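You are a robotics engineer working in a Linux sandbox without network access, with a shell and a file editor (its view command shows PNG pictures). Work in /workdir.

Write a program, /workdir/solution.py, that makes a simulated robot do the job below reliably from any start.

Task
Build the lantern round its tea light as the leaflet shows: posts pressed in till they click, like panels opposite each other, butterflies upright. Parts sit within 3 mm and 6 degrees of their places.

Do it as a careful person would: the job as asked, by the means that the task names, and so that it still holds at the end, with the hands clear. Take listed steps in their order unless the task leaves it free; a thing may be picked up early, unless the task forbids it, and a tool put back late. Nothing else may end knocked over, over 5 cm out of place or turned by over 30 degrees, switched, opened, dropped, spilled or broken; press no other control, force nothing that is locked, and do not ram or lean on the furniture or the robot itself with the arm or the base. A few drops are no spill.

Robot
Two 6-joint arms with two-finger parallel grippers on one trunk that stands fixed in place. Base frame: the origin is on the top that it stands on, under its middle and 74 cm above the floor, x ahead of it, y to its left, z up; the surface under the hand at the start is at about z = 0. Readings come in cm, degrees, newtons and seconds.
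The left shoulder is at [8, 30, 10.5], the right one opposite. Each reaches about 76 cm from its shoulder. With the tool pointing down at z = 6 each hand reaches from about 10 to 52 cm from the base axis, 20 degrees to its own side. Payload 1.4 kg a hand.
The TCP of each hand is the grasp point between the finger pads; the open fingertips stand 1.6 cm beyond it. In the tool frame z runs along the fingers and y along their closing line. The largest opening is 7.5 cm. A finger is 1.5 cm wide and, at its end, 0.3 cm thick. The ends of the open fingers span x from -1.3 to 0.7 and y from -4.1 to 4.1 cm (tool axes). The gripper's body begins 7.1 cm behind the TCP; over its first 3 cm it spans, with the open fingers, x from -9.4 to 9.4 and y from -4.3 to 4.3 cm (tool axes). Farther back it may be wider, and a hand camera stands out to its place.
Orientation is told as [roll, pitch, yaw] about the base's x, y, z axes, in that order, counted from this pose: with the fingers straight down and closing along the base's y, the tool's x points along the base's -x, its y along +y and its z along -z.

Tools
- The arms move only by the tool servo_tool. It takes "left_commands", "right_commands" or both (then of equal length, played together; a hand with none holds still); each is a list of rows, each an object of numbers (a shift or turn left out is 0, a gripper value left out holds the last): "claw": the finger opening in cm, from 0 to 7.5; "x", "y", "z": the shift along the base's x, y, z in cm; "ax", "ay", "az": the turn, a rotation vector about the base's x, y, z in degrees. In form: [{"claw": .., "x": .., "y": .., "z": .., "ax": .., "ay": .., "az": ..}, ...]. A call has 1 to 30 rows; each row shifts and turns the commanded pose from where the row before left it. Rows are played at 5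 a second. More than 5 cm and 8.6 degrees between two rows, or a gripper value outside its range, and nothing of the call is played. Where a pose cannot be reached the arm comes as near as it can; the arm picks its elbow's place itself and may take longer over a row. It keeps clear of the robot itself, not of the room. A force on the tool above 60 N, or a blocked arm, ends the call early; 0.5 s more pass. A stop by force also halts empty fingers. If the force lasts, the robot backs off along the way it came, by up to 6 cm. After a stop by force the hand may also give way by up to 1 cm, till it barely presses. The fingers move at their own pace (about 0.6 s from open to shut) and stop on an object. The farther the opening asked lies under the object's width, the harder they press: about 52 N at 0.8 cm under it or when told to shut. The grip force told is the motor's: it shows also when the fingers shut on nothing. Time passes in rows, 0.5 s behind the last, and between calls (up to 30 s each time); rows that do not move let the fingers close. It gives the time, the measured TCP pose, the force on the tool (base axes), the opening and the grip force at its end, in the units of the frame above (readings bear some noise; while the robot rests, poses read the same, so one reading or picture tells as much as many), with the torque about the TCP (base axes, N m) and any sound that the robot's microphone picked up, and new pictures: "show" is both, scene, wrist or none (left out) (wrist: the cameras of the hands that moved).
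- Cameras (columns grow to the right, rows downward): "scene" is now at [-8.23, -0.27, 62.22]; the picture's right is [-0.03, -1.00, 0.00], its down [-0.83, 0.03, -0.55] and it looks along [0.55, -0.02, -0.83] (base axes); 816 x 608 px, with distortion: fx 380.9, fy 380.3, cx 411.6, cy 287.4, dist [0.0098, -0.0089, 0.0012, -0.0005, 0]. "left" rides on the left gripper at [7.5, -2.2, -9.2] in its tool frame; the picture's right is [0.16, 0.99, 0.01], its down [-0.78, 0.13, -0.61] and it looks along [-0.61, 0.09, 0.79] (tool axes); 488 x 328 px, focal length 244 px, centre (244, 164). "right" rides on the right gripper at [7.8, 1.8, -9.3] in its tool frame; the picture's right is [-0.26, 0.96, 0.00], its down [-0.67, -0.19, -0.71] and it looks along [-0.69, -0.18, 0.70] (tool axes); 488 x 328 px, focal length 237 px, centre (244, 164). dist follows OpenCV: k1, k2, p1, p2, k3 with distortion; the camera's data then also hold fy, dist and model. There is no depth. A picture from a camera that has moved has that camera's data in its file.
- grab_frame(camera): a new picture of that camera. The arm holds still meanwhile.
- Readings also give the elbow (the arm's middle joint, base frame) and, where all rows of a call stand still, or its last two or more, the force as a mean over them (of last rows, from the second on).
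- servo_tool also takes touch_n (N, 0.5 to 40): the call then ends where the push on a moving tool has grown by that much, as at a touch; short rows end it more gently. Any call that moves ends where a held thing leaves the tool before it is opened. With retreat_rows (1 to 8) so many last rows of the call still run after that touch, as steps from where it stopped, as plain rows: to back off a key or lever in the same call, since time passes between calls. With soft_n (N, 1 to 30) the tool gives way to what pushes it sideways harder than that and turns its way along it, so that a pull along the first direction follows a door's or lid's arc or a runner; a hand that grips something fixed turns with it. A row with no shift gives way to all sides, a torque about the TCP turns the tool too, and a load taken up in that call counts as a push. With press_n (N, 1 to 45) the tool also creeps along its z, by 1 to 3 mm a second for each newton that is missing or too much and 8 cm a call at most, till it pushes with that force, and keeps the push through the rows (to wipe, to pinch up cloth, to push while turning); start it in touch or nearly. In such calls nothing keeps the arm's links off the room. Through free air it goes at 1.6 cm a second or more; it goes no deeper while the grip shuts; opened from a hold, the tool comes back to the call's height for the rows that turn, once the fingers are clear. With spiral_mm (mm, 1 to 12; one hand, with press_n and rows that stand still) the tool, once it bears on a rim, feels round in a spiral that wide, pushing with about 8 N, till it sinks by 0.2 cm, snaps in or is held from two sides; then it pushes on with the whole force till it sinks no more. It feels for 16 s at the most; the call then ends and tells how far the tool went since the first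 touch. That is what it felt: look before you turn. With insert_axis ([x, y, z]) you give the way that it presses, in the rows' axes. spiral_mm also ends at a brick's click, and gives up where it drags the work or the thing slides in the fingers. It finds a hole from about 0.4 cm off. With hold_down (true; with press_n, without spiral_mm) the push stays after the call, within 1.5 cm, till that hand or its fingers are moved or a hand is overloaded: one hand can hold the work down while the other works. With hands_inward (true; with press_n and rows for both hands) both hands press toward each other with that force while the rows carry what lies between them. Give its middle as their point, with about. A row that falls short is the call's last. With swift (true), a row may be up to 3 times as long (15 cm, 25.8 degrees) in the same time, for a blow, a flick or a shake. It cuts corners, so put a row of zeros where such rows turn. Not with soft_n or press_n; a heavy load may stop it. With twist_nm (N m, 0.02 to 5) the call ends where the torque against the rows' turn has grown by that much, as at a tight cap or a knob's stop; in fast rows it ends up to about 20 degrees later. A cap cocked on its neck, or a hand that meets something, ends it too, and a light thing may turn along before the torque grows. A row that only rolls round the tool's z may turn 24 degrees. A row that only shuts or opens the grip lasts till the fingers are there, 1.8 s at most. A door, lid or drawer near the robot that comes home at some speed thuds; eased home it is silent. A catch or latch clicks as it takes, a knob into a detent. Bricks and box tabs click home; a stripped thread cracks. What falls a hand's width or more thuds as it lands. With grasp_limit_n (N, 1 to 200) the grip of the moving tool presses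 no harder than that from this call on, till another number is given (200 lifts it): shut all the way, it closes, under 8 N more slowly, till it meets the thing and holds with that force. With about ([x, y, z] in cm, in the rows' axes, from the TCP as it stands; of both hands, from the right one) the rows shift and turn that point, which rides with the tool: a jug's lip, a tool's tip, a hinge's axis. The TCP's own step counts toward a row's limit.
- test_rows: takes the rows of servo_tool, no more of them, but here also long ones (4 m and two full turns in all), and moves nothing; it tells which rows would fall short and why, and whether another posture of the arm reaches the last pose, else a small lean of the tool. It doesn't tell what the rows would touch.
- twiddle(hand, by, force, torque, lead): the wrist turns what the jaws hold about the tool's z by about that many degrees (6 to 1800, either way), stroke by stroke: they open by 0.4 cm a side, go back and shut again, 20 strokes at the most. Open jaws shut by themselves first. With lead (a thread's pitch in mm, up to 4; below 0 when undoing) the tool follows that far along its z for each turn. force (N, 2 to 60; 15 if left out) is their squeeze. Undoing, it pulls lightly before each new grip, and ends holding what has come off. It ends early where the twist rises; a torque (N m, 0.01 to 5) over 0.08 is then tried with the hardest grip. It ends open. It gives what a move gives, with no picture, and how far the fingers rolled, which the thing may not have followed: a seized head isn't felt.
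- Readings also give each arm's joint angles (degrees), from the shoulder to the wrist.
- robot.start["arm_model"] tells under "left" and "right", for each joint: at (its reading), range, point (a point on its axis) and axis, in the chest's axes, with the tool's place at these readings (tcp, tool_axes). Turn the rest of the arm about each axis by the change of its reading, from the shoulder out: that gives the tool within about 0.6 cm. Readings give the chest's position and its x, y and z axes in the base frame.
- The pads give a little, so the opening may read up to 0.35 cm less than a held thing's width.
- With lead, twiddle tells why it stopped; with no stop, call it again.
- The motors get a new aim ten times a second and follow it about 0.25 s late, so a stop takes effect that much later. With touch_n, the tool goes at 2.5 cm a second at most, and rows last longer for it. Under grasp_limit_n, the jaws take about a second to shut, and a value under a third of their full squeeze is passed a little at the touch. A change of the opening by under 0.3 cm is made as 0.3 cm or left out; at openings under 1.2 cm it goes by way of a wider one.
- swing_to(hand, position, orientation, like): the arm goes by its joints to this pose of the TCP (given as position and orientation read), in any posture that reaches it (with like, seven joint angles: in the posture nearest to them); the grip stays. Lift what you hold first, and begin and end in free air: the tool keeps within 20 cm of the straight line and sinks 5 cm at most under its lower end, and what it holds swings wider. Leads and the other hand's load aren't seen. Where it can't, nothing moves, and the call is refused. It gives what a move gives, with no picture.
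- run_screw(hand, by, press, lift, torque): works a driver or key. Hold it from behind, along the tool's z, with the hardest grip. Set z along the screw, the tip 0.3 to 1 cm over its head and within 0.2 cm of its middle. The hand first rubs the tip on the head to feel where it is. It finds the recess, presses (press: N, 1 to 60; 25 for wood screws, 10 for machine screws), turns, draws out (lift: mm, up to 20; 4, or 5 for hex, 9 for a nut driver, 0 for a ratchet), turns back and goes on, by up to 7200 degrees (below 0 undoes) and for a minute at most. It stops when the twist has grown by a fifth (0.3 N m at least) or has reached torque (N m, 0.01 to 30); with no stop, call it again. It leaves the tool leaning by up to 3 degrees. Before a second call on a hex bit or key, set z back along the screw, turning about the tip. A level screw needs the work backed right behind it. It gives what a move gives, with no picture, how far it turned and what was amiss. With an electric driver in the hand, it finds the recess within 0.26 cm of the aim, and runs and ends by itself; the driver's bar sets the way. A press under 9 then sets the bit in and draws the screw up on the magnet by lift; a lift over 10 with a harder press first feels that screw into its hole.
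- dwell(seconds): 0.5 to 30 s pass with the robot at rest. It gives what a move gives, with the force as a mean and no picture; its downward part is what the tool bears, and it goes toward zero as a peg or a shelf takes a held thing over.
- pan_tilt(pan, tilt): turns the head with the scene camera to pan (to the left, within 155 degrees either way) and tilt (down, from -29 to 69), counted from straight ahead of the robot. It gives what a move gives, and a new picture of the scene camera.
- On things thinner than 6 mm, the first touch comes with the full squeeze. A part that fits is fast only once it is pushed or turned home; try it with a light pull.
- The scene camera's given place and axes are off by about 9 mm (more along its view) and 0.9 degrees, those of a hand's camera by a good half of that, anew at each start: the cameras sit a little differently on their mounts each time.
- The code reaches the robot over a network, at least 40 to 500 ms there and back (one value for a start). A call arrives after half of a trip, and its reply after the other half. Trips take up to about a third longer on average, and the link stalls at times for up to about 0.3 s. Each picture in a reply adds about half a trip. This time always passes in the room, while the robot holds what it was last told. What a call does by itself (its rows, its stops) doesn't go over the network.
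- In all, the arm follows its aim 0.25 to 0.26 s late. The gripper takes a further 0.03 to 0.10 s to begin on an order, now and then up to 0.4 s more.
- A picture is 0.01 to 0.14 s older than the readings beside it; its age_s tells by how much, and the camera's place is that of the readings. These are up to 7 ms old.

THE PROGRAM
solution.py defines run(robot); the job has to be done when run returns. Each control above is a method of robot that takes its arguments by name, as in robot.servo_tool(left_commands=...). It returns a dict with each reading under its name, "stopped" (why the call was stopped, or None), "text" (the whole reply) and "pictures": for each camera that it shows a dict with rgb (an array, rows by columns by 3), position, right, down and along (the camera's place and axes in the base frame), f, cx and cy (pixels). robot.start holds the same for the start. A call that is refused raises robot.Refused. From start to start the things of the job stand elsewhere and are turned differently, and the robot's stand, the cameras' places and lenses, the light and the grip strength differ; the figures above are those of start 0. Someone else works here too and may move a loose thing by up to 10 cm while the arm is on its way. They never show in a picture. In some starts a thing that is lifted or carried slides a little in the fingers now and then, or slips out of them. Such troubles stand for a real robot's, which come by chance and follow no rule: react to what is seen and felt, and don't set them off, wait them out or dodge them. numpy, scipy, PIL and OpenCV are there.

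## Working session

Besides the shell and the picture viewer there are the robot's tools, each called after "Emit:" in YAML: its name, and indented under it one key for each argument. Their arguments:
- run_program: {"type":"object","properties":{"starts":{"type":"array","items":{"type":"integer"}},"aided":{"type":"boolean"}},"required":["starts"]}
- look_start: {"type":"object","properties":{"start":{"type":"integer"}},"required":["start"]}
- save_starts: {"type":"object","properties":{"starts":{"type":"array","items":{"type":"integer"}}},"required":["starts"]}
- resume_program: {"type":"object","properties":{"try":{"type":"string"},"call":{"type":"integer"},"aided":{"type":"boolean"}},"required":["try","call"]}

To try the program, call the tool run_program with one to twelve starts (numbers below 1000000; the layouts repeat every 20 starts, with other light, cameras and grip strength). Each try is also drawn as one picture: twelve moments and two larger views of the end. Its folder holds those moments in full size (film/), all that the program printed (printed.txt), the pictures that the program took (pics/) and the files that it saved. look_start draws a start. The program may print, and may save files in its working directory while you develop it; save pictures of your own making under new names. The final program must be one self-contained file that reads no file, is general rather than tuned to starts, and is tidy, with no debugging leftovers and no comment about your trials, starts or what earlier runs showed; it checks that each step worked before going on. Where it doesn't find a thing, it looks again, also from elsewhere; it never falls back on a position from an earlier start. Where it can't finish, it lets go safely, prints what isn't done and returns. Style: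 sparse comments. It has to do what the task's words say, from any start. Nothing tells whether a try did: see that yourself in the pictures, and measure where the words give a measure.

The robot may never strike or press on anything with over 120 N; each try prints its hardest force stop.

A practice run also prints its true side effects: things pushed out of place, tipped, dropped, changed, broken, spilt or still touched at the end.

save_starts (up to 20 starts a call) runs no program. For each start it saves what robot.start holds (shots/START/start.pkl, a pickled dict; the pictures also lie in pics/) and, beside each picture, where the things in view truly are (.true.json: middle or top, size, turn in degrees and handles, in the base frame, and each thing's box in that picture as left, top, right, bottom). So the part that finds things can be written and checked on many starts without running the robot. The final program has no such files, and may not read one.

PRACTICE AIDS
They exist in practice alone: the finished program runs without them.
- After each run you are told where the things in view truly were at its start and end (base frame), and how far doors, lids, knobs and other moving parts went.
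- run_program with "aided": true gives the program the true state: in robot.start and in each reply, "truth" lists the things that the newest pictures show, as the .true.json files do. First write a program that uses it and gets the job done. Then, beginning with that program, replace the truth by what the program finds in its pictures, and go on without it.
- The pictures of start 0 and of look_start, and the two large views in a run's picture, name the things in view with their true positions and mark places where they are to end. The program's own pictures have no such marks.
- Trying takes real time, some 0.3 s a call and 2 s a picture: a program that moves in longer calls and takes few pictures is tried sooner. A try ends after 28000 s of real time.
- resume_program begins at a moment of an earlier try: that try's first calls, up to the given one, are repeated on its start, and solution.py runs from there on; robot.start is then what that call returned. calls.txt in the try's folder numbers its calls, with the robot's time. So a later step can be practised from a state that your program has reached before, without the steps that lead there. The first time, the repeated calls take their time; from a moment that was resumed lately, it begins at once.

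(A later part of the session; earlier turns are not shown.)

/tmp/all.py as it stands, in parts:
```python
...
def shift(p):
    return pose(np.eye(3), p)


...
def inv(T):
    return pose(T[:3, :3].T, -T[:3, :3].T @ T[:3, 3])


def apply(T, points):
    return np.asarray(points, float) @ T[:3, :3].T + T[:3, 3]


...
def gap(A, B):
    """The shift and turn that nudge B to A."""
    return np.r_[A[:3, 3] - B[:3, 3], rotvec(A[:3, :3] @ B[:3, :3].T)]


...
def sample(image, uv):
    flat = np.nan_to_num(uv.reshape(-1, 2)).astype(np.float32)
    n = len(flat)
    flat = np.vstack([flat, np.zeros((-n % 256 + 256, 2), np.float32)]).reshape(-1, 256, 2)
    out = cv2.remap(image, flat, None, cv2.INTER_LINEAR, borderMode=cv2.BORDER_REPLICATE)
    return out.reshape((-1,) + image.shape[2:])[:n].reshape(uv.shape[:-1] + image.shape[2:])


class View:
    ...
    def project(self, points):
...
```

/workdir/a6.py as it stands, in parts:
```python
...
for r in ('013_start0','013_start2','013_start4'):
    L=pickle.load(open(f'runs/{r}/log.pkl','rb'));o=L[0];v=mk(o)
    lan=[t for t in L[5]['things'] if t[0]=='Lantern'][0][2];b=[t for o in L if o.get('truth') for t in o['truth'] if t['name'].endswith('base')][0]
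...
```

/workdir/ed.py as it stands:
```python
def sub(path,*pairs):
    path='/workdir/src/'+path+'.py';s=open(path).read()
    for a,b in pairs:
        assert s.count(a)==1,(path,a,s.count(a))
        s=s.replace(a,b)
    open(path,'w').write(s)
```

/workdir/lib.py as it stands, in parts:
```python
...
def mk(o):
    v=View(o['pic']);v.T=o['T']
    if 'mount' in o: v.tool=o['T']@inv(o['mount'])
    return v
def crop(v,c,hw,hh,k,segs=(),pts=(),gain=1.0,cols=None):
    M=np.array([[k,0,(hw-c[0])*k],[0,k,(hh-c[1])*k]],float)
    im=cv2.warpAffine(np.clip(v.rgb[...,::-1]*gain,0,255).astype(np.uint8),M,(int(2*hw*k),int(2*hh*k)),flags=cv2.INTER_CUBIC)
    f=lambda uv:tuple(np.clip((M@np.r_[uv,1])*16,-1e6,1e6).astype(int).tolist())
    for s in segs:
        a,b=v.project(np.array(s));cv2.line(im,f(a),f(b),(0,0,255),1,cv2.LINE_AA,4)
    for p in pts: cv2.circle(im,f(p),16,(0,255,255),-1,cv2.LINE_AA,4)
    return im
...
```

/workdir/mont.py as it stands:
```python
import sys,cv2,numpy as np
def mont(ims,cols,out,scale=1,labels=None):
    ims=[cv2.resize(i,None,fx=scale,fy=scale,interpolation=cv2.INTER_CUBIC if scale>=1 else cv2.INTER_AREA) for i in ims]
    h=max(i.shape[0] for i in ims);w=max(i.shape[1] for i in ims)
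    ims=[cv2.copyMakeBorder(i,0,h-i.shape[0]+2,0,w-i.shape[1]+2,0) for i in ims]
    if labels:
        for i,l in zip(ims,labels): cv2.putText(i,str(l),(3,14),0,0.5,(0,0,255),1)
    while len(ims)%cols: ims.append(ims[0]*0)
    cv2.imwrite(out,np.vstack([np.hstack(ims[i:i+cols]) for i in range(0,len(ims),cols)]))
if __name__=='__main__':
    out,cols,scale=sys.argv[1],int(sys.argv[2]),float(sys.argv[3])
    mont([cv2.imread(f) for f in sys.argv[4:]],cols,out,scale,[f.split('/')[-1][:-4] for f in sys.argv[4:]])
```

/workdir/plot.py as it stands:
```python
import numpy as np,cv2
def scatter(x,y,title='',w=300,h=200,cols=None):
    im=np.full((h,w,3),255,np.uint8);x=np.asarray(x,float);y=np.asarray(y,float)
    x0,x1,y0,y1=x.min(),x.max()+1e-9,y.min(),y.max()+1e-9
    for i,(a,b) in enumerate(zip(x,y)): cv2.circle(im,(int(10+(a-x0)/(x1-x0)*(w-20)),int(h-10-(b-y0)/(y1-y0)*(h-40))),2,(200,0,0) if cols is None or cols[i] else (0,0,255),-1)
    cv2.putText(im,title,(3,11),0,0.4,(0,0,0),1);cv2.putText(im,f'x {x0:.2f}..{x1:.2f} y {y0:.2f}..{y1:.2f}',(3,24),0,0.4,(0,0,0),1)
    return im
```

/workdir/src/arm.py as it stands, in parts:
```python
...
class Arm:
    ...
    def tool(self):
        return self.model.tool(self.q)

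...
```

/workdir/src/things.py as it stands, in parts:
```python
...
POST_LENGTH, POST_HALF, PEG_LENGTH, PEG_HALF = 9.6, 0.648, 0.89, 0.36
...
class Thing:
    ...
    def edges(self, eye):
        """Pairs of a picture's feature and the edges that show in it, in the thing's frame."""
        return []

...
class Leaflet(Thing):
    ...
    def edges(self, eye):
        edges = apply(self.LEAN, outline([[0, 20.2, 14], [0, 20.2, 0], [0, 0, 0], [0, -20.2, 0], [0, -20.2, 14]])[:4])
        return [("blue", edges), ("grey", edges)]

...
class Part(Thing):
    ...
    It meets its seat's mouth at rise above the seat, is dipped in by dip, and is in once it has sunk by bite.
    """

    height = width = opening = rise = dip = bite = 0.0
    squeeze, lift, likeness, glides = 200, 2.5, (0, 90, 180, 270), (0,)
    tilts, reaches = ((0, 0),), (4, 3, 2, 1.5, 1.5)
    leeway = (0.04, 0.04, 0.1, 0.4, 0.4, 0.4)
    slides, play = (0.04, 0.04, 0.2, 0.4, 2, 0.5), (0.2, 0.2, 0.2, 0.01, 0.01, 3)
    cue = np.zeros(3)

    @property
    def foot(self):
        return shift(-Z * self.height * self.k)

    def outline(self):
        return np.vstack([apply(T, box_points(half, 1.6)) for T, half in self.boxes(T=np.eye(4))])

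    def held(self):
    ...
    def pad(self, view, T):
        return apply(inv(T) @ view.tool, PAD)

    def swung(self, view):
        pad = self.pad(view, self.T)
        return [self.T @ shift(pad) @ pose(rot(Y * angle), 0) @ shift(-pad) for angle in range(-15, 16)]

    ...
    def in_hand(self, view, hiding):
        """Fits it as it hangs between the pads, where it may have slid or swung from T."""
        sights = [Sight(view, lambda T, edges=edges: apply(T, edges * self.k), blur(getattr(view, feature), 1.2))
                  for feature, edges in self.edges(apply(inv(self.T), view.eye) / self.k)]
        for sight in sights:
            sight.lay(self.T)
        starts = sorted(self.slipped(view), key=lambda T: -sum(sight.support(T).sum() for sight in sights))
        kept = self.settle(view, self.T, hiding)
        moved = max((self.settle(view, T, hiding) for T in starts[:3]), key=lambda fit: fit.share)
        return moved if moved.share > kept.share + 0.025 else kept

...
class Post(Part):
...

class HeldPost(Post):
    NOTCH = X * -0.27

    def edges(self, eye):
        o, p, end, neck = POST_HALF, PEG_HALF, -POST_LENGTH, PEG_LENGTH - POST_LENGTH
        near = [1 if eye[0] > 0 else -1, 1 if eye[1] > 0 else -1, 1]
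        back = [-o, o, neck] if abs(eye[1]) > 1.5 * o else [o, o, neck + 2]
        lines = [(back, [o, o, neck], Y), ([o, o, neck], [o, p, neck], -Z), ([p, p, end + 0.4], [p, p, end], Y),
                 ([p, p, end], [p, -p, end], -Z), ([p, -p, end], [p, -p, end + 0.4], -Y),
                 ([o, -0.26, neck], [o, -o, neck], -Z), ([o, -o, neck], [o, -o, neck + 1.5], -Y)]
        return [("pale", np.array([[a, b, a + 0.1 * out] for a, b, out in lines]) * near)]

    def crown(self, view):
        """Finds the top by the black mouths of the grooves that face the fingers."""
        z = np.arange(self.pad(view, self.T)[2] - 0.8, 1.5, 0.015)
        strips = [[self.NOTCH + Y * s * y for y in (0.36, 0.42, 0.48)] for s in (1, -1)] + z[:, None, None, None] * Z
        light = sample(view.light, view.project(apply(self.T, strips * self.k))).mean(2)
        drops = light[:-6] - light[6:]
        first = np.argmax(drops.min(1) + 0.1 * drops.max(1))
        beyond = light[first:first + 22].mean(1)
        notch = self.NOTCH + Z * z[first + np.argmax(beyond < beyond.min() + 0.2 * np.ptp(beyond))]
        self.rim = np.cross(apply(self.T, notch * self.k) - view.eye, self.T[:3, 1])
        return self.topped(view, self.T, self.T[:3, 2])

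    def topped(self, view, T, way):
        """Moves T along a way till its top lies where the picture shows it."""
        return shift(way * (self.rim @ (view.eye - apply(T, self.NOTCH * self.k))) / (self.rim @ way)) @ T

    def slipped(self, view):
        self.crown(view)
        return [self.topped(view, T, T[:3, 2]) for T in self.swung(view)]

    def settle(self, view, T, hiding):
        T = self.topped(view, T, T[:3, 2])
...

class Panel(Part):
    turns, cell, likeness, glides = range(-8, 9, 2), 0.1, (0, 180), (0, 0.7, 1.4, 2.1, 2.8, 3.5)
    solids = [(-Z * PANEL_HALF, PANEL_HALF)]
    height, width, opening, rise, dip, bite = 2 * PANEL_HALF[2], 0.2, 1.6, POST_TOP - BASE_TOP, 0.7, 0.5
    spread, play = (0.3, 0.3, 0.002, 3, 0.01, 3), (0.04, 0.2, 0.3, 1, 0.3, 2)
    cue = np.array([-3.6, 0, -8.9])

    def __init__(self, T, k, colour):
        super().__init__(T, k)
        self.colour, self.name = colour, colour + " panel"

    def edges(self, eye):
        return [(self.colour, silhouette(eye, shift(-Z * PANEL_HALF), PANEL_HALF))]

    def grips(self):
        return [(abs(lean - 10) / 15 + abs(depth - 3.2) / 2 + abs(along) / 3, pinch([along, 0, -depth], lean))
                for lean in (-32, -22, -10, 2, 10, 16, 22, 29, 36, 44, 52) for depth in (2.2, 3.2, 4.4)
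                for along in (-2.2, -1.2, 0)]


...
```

```bash
cd /workdir && cat > v3.py <<'E'
from lib import *
# usage: v3.py run:i:j ... zoom on tip and top of held post in view i with the hold logged at view j
ims=[]
for a in sys.argv[1:]:
    r,i,j=a.split(':');L=pickle.load(open(f'runs/{r}/log.pkl','rb'));o=L[int(i)];v=mk(o);k=[t for t in o['things'] if t[0]=='Lantern'][0][3]
    T=v.tool@L[int(j)]['hold'];m=HeldPost(T,k)
    segs=[s[:2] for f,e in m.edges(apply(inv(T),v.eye)/k) for s in apply(T,e*k)]+[s[:2] for s in apply(T,Post.TOP*k)]
    pts=np.vstack([v.project(np.linspace(*s,5)) for s in segs])
    im=np.vstack([crop(v,v.project(apply(T,[0,0,z])),16,16,10,pts=pts,gain=g) for z,g in ((-8.7,1),(-0.3,1.8))]);cv2.putText(im,r[9:]+':'+i,(5,25),0,0.9,(0,0,255),2);ims.append(im)
cv2.imwrite('v/a.png',np.hstack(ims))
E
python3 v3.py 016_start16:20:20 016_start16:21:20 016_start16:23:20 016_start13:30:29 016_start2:21:20
```

```text
(no output)
```

View /workdir/v/a.png

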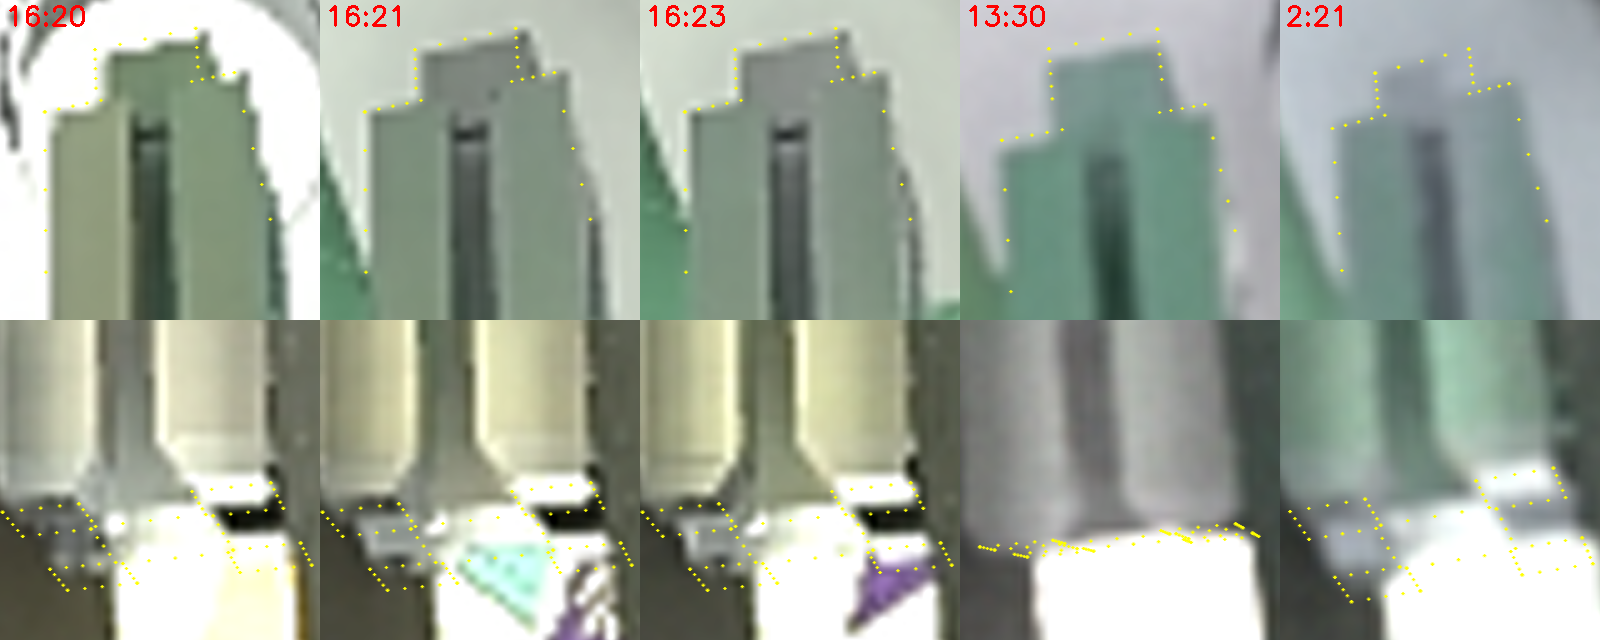

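```bash
cd /workdir && python3 v3.py 016_start16:38:38 016_start16:39:38 016_start16:46:38 016_start16:49:38 016_start13:29:29
```

```text
(no output)
```

View /workdir/v/a.png

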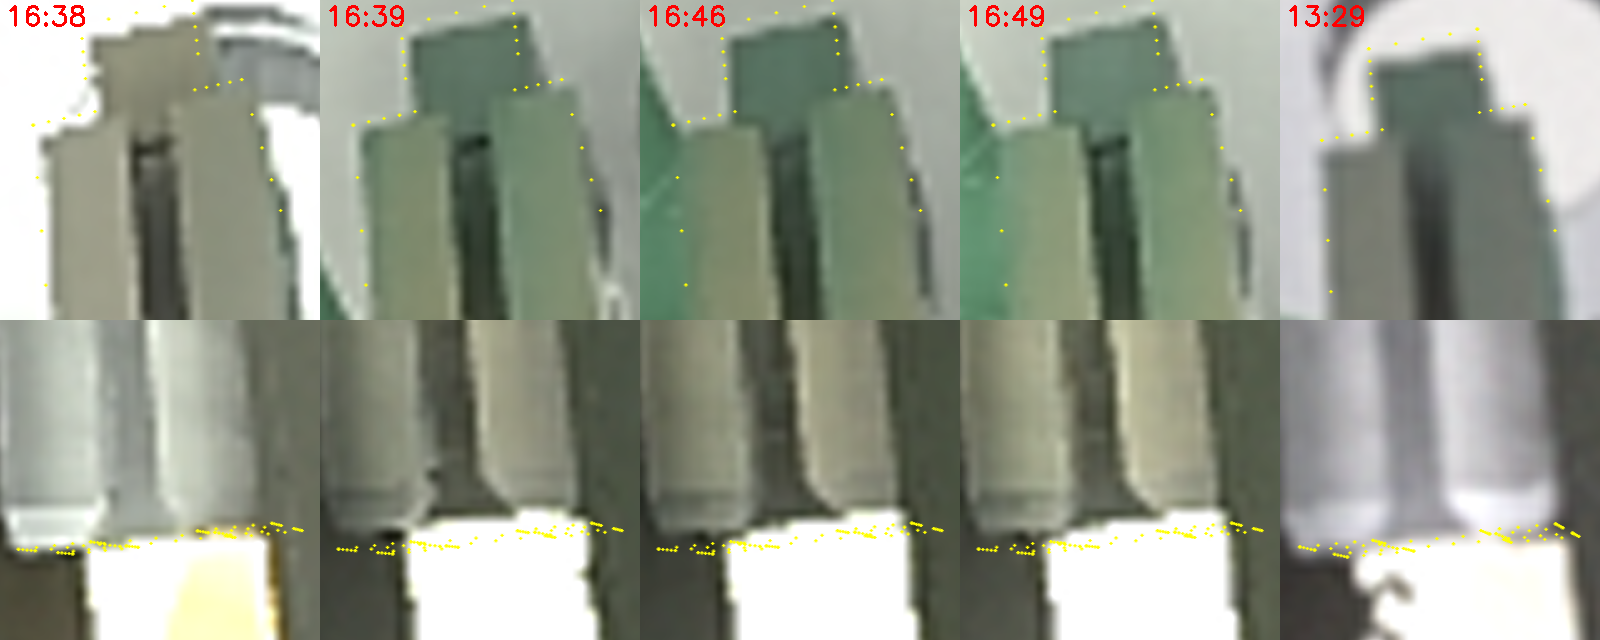

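```bash
cd /workdir && cat > t27.py <<'E'
from lib import *
# collects held-post views with pick hold and true slide
D=[]
for r in sorted(glob.glob('runs/01[0-9]_*')):
    if not os.path.exists(r+'/log.pkl'): continue
    try: L=pickle.load(open(r+'/log.pkl','rb'))
    except Exception: continue
    hold=None;b=None
    for i,o in enumerate(L):
        if not isinstance(o,dict) or not o.get('truth') or 'things' not in o or 'open' not in o: continue
        b=([t for t in o['truth'] if t['name'].endswith('base')]+[b])[0]
        if abs(o['open']-1.25)>0.2: hold=None;continue
        if hold is None: hold=o['hold'];first=i
        v=mk(o);k=[t for t in o['things'] if t[0]=='Lantern'][0][3];T=v.tool@hold
        top=max(t['foot_top_z'][1] for t in o['truth'] if t['name'].endswith('post'))-b['foot_top_z'][0]
        tilt=np.arccos(T[2,2])
        D.append(dict(name=f'{r[6:8]}s{r[14:]}:{i}',first=first,o={k:o[k] for k in ('pic','T','mount','hand','open')},hold=hold,k=k,s=(top-T[2,3]-0.65*np.sin(tilt))/np.cos(tilt),tilt=np.degrees(tilt)))
pickle.dump(D,open('posts.pkl','wb'));print(len(D))
print(' '.join(f"{d['name']}={d['s']:.1f}" for d in D))
E
python3 t27.py; cat > t28.py <<'E'
from lib import *
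D=pickle.load(open('posts.pkl','rb'));ims=[]
for d in D[::max(1,len(D)//54)][:60]:
    v=mk(d['o']);T=v.tool@d['hold']@shift(Z*d['s']);e=apply(inv(T),v.eye)
    z,y=np.mgrid[1.2:-1.6:-0.012,-0.9:0.9:0.015]
    P=np.dstack([z*0+0.648*np.sign(e[0]),y*np.sign(e[1]),z])*d['k']
    im=np.clip(sample(v.rgb,v.project(apply(T,P)))[...,::-1]*1.4,0,255).astype(np.uint8).copy();im[100,:8]=(0,0,255);cv2.putText(im,d['name'],(2,12),0,0.4,(0,0,255),1);ims.append(im)
while len(ims)%15: ims.append(ims[0]*0)
cv2.imwrite('v/a.png',np.vstack([np.hstack(ims[i:i+15]) for i in range(0,len(ims),15)]))
E
python3 t28.py
```

```text
258
13s0:23=0.1 13s0:24=0.0 13s0:25=0.1 13s0:30=0.0 13s0:31=-0.0 13s0:32=0.0 13s0:37=-0.1 13s0:38=-0.0 13s0:39=-0.1 13s0:44=-1.1 13s0:45=-1.1 13s0:46=-1.1 13s0:47=-1.1 13s0:48=-1.1 13s0:49=-1.1 13s0:50=-1.1 13s0:51=-1.1 13s0:52=-1.0 13s0:53=-1.1 13s0:54=-1.1 13s0:55=-1.1 13s0:56=-1.1 13s0:57=-1.1 13s0:58=-1.1 13s0:59=-1.1 13s0:60=-1.0 13s0:61=-1.1 13s0:62=-1.1 13s0:63=-1.0 13s0:64=-1.0 13s0:65=-1.0 13s0:66=-1.0 13s0:67=-1.0 13s0:68=-1.0 13s0:69=-1.0 13s0:70=-1.0 13s0:71=-1.0 13s0:72=-1.0 13s0:73=-1.0 13s0:74=-1.0 13s0:75=-1.0 13s0:76=-1.0 13s0:77=-1.0 13s0:78=-1.0 13s0:79=-1.0 13s0:80=-1.0 13s0:81=-1.0 13s0:82=-1.0 13s0:83=-1.0 13s0:84=-1.0 13s0:85=-1.0 13s0:86=-1.0 13s0:87=-1.0 13s0:88=-1.0 13s0:89=-0.9 13s0:90=-0.9 13s0:91=-0.9 13s0:92=-0.9 13s0:93=-0.9 13s0:94=-0.9 13s0:95=-0.9 13s0:96=-0.9 13s0:97=-0.9 13s0:98=-0.9 13s0:99=-0.9 13s0:100=-0.9 13s0:101=-0.9 13s0:102=-0.9 13s0:103=-1.0 13s0:104=-0.9 13s0:105=-0.9 13s0:106=-0.9 13s0:107=-0.9 13s0:108=-1.0 13s0:109=-1.1 13s0:110=-1.1 13s0:111=-1.1 13s0:112=-1.0 13s0:113=-1.1 13s2:23=0.1 13s2:24=0.1 13s2:25=0.1 13s2:26=0.0 13s2:27=0.1 13s2:28=0.1 13s2:29=0.1 13s2:30=0.0 13s2:31=0.1 13s2:32=0.1 13s2:33=0.0 13s2:38=0.1 13s2:39=0.1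 13s2:40=0.1 13s2:41=0.1 13s2:42=0.1 13s2:43=0.2 13s2:44=0.1 13s2:45=0.1 13s2:46=0.1 13s2:47=0.1 13s2:48=0.1 13s2:49=0.1 13s2:50=0.1 13s2:51=0.1 13s2:52=0.1 13s2:53=0.1 13s2:54=0.1 13s2:55=0.1 13s2:56=0.1 13s2:57=0.1 13s2:58=0.1 13s2:59=0.1 13s2:60=0.1 13s2:61=0.1 13s2:62=0.1 13s2:63=0.2 13s2:64=0.1 13s2:65=0.1 13s2:66=0.1 13s2:67=0.1 13s2:68=0.1 13s2:69=0.1 13s2:70=0.1 13s2:71=0.1 13s2:72=0.1 13s2:73=0.1 13s2:74=0.1 13s2:75=0.1 13s2:76=0.1 13s2:77=0.2 13s2:78=0.2 13s2:79=0.1 13s2:80=0.1 13s2:81=0.1 13s2:82=0.1 13s2:83=0.1 13s2:84=0.2 13s2:85=0.2 13s2:86=0.2 13s2:87=0.2 13s2:88=0.2 13s2:89=0.1 13s2:90=0.2 13s2:91=0.1 13s2:92=0.1 13s4:25=0.0 13s4:26=0.0 13s4:27=0.0 13s4:32=0.1 13s4:33=0.1 13s4:34=0.1 13s4:35=0.1 13s4:40=0.1 13s4:41=0.1 13s4:42=0.1 13s4:43=0.1 13s4:44=0.1 13s4:45=0.1 13s4:46=0.0 13s4:51=0.1 13s4:52=0.0 13s4:54=0.0 13s4:56=0.1 13s4:58=0.1 13s4:60=0.0 13s4:62=0.1 13s4:64=0.1 13s4:66=0.1 13s4:68=0.0 13s4:70=0.1 13s4:72=0.1 13s4:74=0.1 13s4:76=0.1 13s4:78=0.1 13s4:80=0.1 13s4:82=0.1 13s4:84=0.0 13s4:86=0.1 13s4:88=0.0 13s4:90=0.1 13s4:92=0.1 13s4:94=0.1 13s4:96=0.1 13s4:98=0.1 13s4:100=0.1 13s4:102=0.1 13s4:104=0.1 13s4:106=0.1 13s4:108=0.1 13s4:110=0.1 13s4:112=0.1 13s4:114=0.1 13s4:116=0.1 13s4:118=0.1 13s4:120=0.1 13s4:122=0.1 13s4:124=0.1 13s4:126=0.1 13s4:128=0.1 13s4:130=0.1 13s4:132=0.1 13s4:134=0.1 13s4:136=0.1 13s4:138=0.1 13s4:140=0.1 13s4:142=0.1 13s4:144=0.1 13s4:146=0.1 16s13:20=0.0 16s13:21=0.0 16s13:22=0.0 16s13:23=0.1 16s13:24=0.0 16s13:29=0.2 16s13:30=0.1 16s13:31=0.0 16s13:32=0.0 16s16:20=-0.0 16s16:21=-0.1 16s16:22=-0.0 16s16:23=-0.1 16s16:24=-0.1 16s16:25=-0.1 16s16:26=-0.0 16s16:27=-0.1 16s16:28=-0.0 16s16:29=-0.1 16s16:30=-0.1 16s16:31=-0.1 16s16:32=-0.1 16s16:38=0.1 16s16:39=-0.1 16s16:40=-0.1 16s16:41=-0.1 16s16:42=-0.1 16s16:43=-0.1 16s16:44=-0.1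 16s16:45=-0.1 16s16:46=-0.1 16s16:47=-0.1 16s16:48=-0.0 16s16:49=-0.0 16s16:50=-0.0 16s16:51=-0.0 16s16:52=-0.1 16s16:53=-0.1 16s16:54=-0.1 16s16:55=-0.1 16s16:56=-0.0 16s16:57=-0.0 16s16:58=-0.1 16s16:59=-0.1 16s16:60=-0.0 16s16:61=-0.1 16s2:20=0.0 16s2:21=0.0 16s2:22=-0.0 16s2:23=0.0
```

View /workdir/v/a.png

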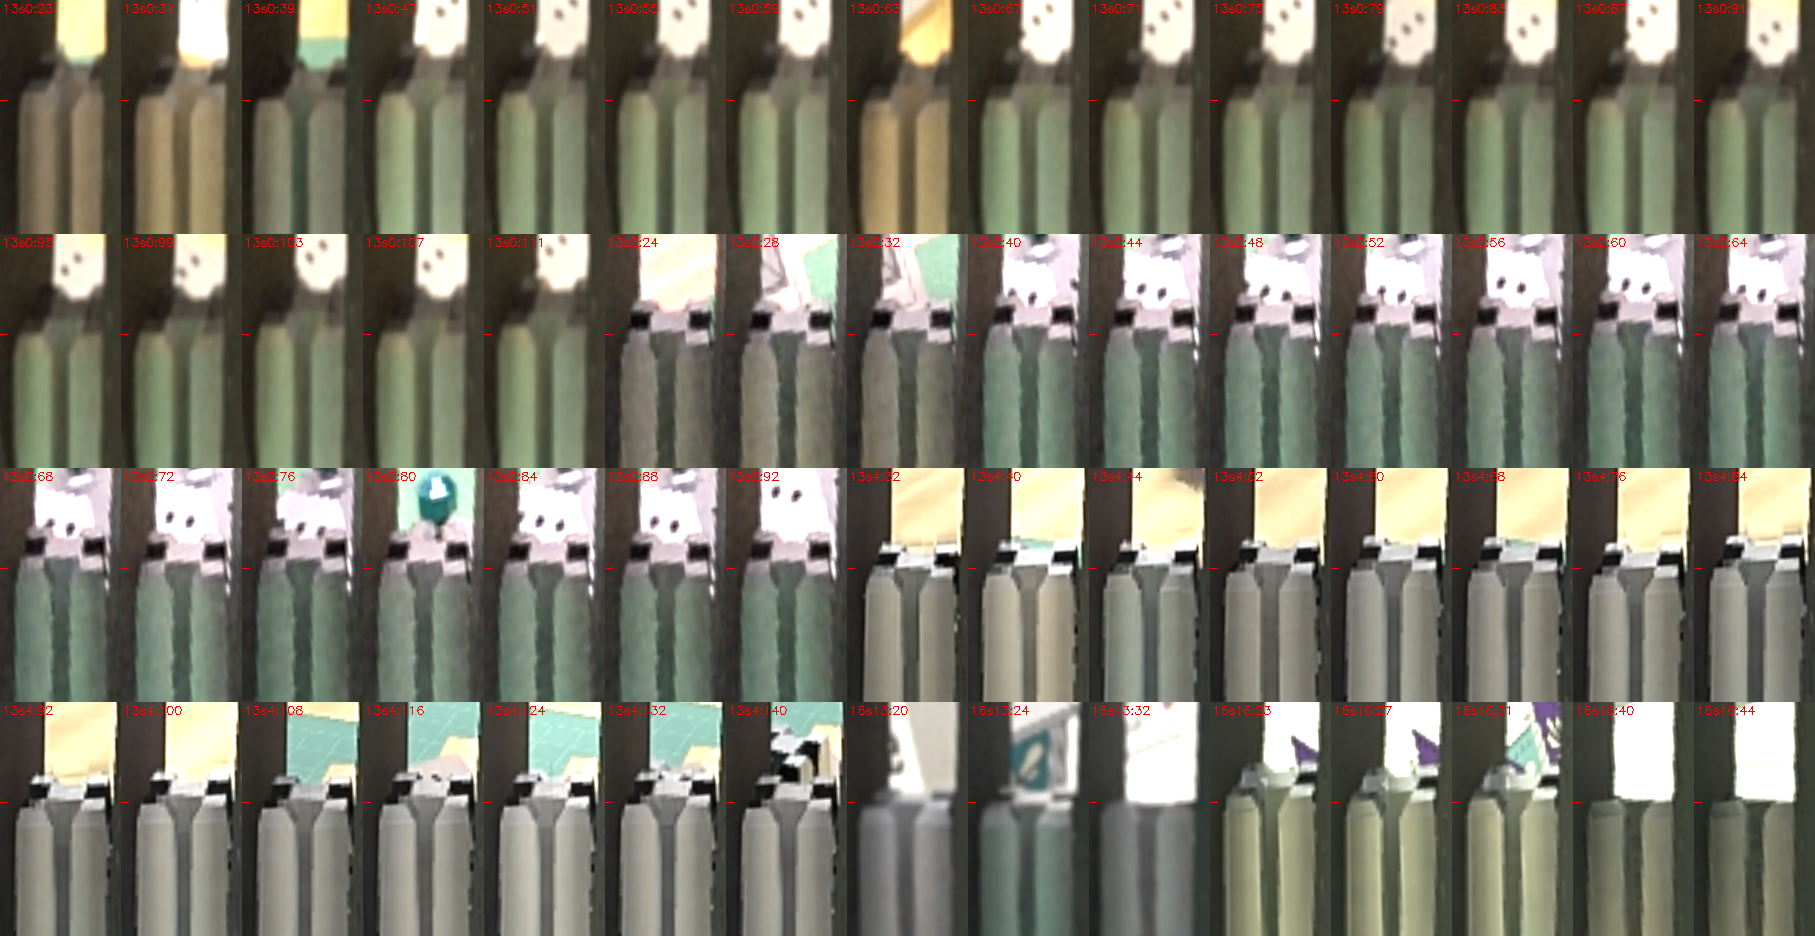

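```bash
cd /workdir && cat > t29.py <<'E'
from lib import *
D=pickle.load(open('posts.pkl','rb'))
def slide(self,view):
    eye = np.sign(apply(inv(self.T), view.eye))
    z, y = np.mgrid[self.pad(view, self.T)[2] - 1.5:2:0.02, -0.6:0.61:0.04]
    face = np.dstack([np.full_like(z, POST_HALF * eye[0]), y * eye[1], z])
    light = sample(view.light, view.project(apply(self.T, face * self.k)))
    ridge = np.minimum(light[:, :-18], light[:, 18:]) - light[:, 9:-9]
    groove = ridge[:, np.argmax(ridge[:75].sum(0))]
    depth = np.median(groove[:75])
    return z[np.argmax(np.cumsum(np.clip(groove / depth, 0, 0.6) - 0.3)), 0] * self.k, depth, y[0,9+np.argmax(ridge[:75].sum(0))]
R={}
for d in D:
    v=mk(d['o']);m=HeldPost(v.tool@d['hold'],d['k']);s,c,y=slide(m,v)
    R.setdefault(d['name'].split(':')[0]+':%d'%d['first'],[]).append([s,s-d['s'],c,y])
for n,r in R.items(): r=np.array(r);print(n,len(r),r.min(0),r.max(0))
E
python3 t29.py
```

```text
13s0:23 3 [-0.   -0.06  0.58  0.04] [0.06 0.04 0.64 0.04]
13s0:30 3 [-0.13 -0.1   0.66  0.  ] [-0.05 -0.07  0.69  0.04]
13s0:37 3 [-0.15 -0.11  0.63  0.  ] [-0.13 -0.08  0.75  0.  ]
13s0:44 70 [-1.16 -0.13  0.6   0.  ] [-0.98  0.02  0.69  0.  ]
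13s2:23 11 [ 0.04 -0.05  0.6   0.  ] [0.08 0.05 0.65 0.  ]
13s2:38 55 [-0.14 -0.3   0.54  0.  ] [0.17 0.1  0.65 0.  ]
13s4:25 3 [-0.12 -0.17  0.6   0.  ] [-0.1  -0.12  0.65  0.  ]
13s4:32 4 [ 0.02 -0.09  0.49  0.04] [ 0.04 -0.04  0.65  0.04]
13s4:40 7 [-0.15 -0.23  0.49  0.04] [ 0.01 -0.01  0.66  0.04]
13s4:51 49 [-0.66 -0.75  0.5   0.  ] [ 0.06 -0.02  0.8   0.08]
16s13:20 5 [-0.1  -0.13  0.59  0.  ] [-0.05 -0.1   0.66  0.  ]
16s13:29 4 [-0.19 -0.24  0.58  0.  ] [-0.06 -0.12  0.61  0.  ]
16s16:20 13 [-0.12 -0.1   0.55  0.04] [-0.11 -0.    0.77  0.04]
16s16:38 24 [-1.3  -1.38  0.59  0.04] [-0.12 -0.02  0.79  0.04]
16s2:20 4 [-0.09 -0.13  0.55  0.  ] [-0.07 -0.06  0.63  0.  ]
```

```bash
cd /workdir && cat > t29.py <<'E'
from lib import *
D=pickle.load(open('posts.pkl','rb'))
def slide(self,view,th):
    eye = np.sign(apply(inv(self.T), view.eye))
    z = np.arange(self.pad(view, self.T)[2] - 1.5, 2, 0.02)
    lines = [[POST_HALF * eye[0], y * eye[1], 0] for y in (-0.42, 0.02, 0.42)] + z[:, None, None] * Z
    light = sample(view.light, view.project(apply(self.T, lines * self.k)))
    groove = light[:, ::2].min(1) - light[:, 1]
    return z[np.argmax(np.cumsum(np.clip(groove, 0, 2*th) - th))] * self.k
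V=[mk(d['o']) for d in D]
for th in (0.05,0.08,0.11):
  R={};print(th)
  for d,v in zip(D,V):
    m=HeldPost(v.tool@d['hold'],d['k']);s=slide(m,v,th)
    R.setdefault(d['name'].split(':')[0]+':%d'%d['first'],[]).append([s,s-d['s']])
    if abs(s-d['s'])>0.2: print('   ',d['name'],round(s,2),round(d['s'],2))
  print(' | '.join(f'{np.min(r,0)} {np.max(r,0)}' for n,r in R.items()))
E
python3 t29.py
```

```text
0.05
    16s16:38 -0.25 0.07
[-0.04 -0.1 ] [0.06 0.04] | [-0.05 -0.07] [-0.03 -0.02] | [-0.11 -0.06] [-0.07 -0.02] | [-1.06 -0.07] [-0.96  0.06] | [ 0.08 -0.03] [0.1  0.07] | [0.15 0.01] [0.19 0.12] | [-0.08 -0.13] [-0.06 -0.08] | [ 0.   -0.09] [ 0.06 -0.04] | [-0.01 -0.1 ] [ 0.01 -0.03] | [-0.06 -0.16] [ 0.02 -0.03] | [-0.09 -0.12] [-0.05 -0.08] | [-0.08 -0.19] [-0.04 -0.1 ] | [-0.11 -0.08] [-0.09  0.02] | [-0.25 -0.33] [-0.12 -0.02] | [-0.05 -0.09] [-0.03 -0.02]
0.08
    16s16:38 -0.29 0.07
[-0.08 -0.14] [ 0.02 -0.  ] | [-0.07 -0.07] [-0.05 -0.04] | [-0.11 -0.07] [-0.09 -0.04] | [-1.08 -0.09] [-0.96  0.06] | [ 0.06 -0.04] [0.08 0.07] | [ 0.15 -0.01] [0.19 0.12] | [-0.1  -0.15] [-0.08 -0.1 ] | [ 0.   -0.09] [ 0.04 -0.06] | [-0.03 -0.11] [-0.01 -0.03] | [-0.1  -0.17] [-0.   -0.03] | [-0.09 -0.12] [-0.05 -0.08] | [-0.08 -0.19] [-0.04 -0.1 ] | [-0.12 -0.09] [-0.09  0.02] | [-0.29 -0.37] [-0.12 -0.02] | [-0.07 -0.11] [-0.05 -0.04]
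0.11
    13s0:25 -0.18 0.05
    13s2:78 -0.16 0.16
    13s4:51 -0.14 0.09
    13s4:82 -0.14 0.07
    16s16:38 -0.35 0.07
[-0.18 -0.24] [-0.   -0.02] | [-0.09 -0.11] [-0.05 -0.06] | [-0.11 -0.07] [-0.09 -0.04] | [-1.08 -0.09] [-0.96  0.04] | [ 0.06 -0.04] [0.08 0.05] | [-0.16 -0.32] [0.19 0.1 ] | [-0.1  -0.15] [-0.08 -0.1 ] | [-0.02 -0.11] [ 0.04 -0.06] | [-0.03 -0.11] [-0.01 -0.03] | [-0.14 -0.23] [-0.   -0.03] | [-0.1  -0.13] [-0.05 -0.09] | [-0.1  -0.19] [-0.04 -0.12] | [-0.12 -0.1 ] [-0.09  0.01] | [-0.35 -0.42] [-0.12 -0.02] | [-0.07 -0.12] [-0.05 -0.04]
```

```bash
cd /workdir && cp -r src src_v2 && python3 - <<'E'
from ed import sub
s=open('/workdir/src/things.py').read()
a=s.index('class HeldPost(Post):');b=s.index('class Panel(Part):')
s=s[:a]+'''class HeldPost(Post):
    solids, slides, doubt = (), (0.05, 0.04, 0.02, 0.4, 0.5, 0.5), 0.2

    def edges(self, eye):
        o, p, end, neck = POST_HALF, PEG_HALF, -POST_LENGTH, PEG_LENGTH - POST_LENGTH
        back = -X if abs(eye[1]) > 1.5 * o else Z
        lines = [([o, o, neck] + 1.3 * back, [o, o, neck], Y), ([o, o, neck], [o, p + 0.1, neck], -Z),
                 ([p, p, end] + 0.4 * back, [p, p, end], Y), ([p, p, end], [p, -p, end], -Z),
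                 ([p, -p, end], [p, -p, end + 0.4], -Y), ([o, -0.26, neck], [o, -o, neck], -Z),
                 ([o, -o, neck], [o, -o, neck + 1.5], -Y)]
        return [("pale", np.array([[a, b, a + 0.1 * out] for a, b, out in lines]) * [*np.sign(eye[:2]), 1])]

    def slide(self, view):
        """How far it has slid up from T, told by where the dark line of its groove ends."""
        near = np.sign(apply(inv(self.T), view.eye))
        z = np.arange(self.pad(view, self.T)[2] - 1.5, 2, 0.02)
        lines = [[POST_HALF * near[0], y * near[1], 0] for y in (-0.42, 0.02, 0.42)] + z[:, None, None] * Z
        light = sample(view.light, view.project(apply(self.T, lines * self.k)))
        groove = light[:, ::2].min(1) - light[:, 1]
        return z[np.argmax(np.cumsum(np.clip(groove, 0, 0.1) - 0.05))] * self.k + 0.06

    def slipped(self, view):
        return self.swung(view)


'''+s[b:]
open('/workdir/src/things.py','w').write(s)
sub('things',("kept.share + 0.025","kept.share + self.doubt"),("    cue = np.zeros(3)\n","    cue, sight, doubt = np.zeros(3), np.array([-4.5, 0, -4]), 0.025\n"))
E
cat > t30.py <<'E'
from lib import *
D=pickle.load(open('posts.pkl','rb'));ims=[]
for d in D:
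    if int(d['name'].split(':')[1])>d['first']+(1 if d['name'][:2]=='16' else 0): continue
    v=mk(d['o']);T=v.tool@d['hold'];m=HeldPost(T,d['k']);s=m.slide(v)
    if abs(s)>0.22: m.T=T=T@shift(Z*s)
    f=m.in_hand(v,[]);print(d['name'],round(s,2),round(d['s'],2),round(f.share,2),f.count,gap(inv(T@m.foot)@f.T@m.foot,np.eye(4)),round(d['tilt']))
    segs=[s[:2] for _,e in m.edges(apply(inv(T),v.eye)/d['k']) for s in apply(f.T,e*d['k'])]
    ims.append(crop(v,v.project(apply(T,[0,0,-8.7])),16,16,7,pts=np.vstack([v.project(np.linspace(*s,5)) for s in segs])))
while len(ims)%7: ims.append(ims[0]*0)
cv2.imwrite('v/a.png',np.vstack([np.hstack(ims[i:i+7]) for i in range(0,len(ims),7)]))
E
python3 t30.py
```

```text
13s0:23 0.1 0.06 0.86 25 [ 0.28  0.04  0.02  0.15 -1.36 -0.06] 0
13s0:30 0.03 0.01 0.9 27 [ 0.12 -0.    0.01 -0.04 -0.63 -0.06] 0
13s0:37 -0.05 -0.05 0.67 20 [-0.02 -0.01 -0.   -0.03  0.08 -0.  ] 0
13s0:44 -1.0 -1.07 0.45 13 [-0.01 -0.   -0.   -0.    0.04 -0.  ] 0
13s2:23 0.16 0.06 0.65 15 [ 0.02  0.02  0.    0.1  -0.13  0.02] 0
13s2:38 0.23 0.13 0.88 22 [-0.03  0.04 -0.    0.18  0.13 -0.01] 0
13s4:25 0.0 0.02 0.9 26 [ 0.03 -0.06  0.   -0.3  -0.19 -0.01] 0
13s4:32 0.12 0.1 0.89 25 [ 0.04  0.05  0.    0.26 -0.21 -0.05] 0
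13s4:40 0.05 0.09 0.89 25 [ 0.09 -0.01  0.01 -0.09 -0.48 -0.02] 1
13s4:51 -0.0 0.09 0.71 20 [ 0.04 -0.05  0.   -0.22 -0.17 -0.06] 1
16s13:20 -0.03 0.02 0.9 26 [ 0.03  0.03  0.    0.16 -0.21  0.02] 7
16s13:21 -0.01 0.02 0.9 26 [ 0.02  0.02  0.    0.14 -0.11 -0.01] 0
16s13:29 0.02 0.15 0.91 29 [ 0.11 -0.02  0.01 -0.05 -0.57  0.07] 15
16s13:30 0.0 0.1 0.72 23 [ 0.09 -0.03  0.01 -0.12 -0.46 -0.  ] 0
16s16:20 -0.05 -0.03 0.89 25 [ 0.08  0.04  0.    0.24 -0.4   0.04] 11
16s16:21 -0.05 -0.05 0.89 25 [ 0.05  0.05  0.    0.22 -0.29  0.03] 0
16s16:38 -0.19 0.07 0.84 27 [ 0.11  0.04  0.01  0.21 -0.58  0.05] 25
16s16:39 -0.07 -0.12 0.91 29 [ 0.09  0.04  0.01  0.2  -0.46  0.04] 0
16s2:20 0.01 0.03 0.89 24 [ 0.03  0.03  0.    0.17 -0.2   0.02] 1
16s2:21 0.03 0.04 0.78 21 [-0.    0.04 -0.    0.15 -0.   -0.01] 1
```

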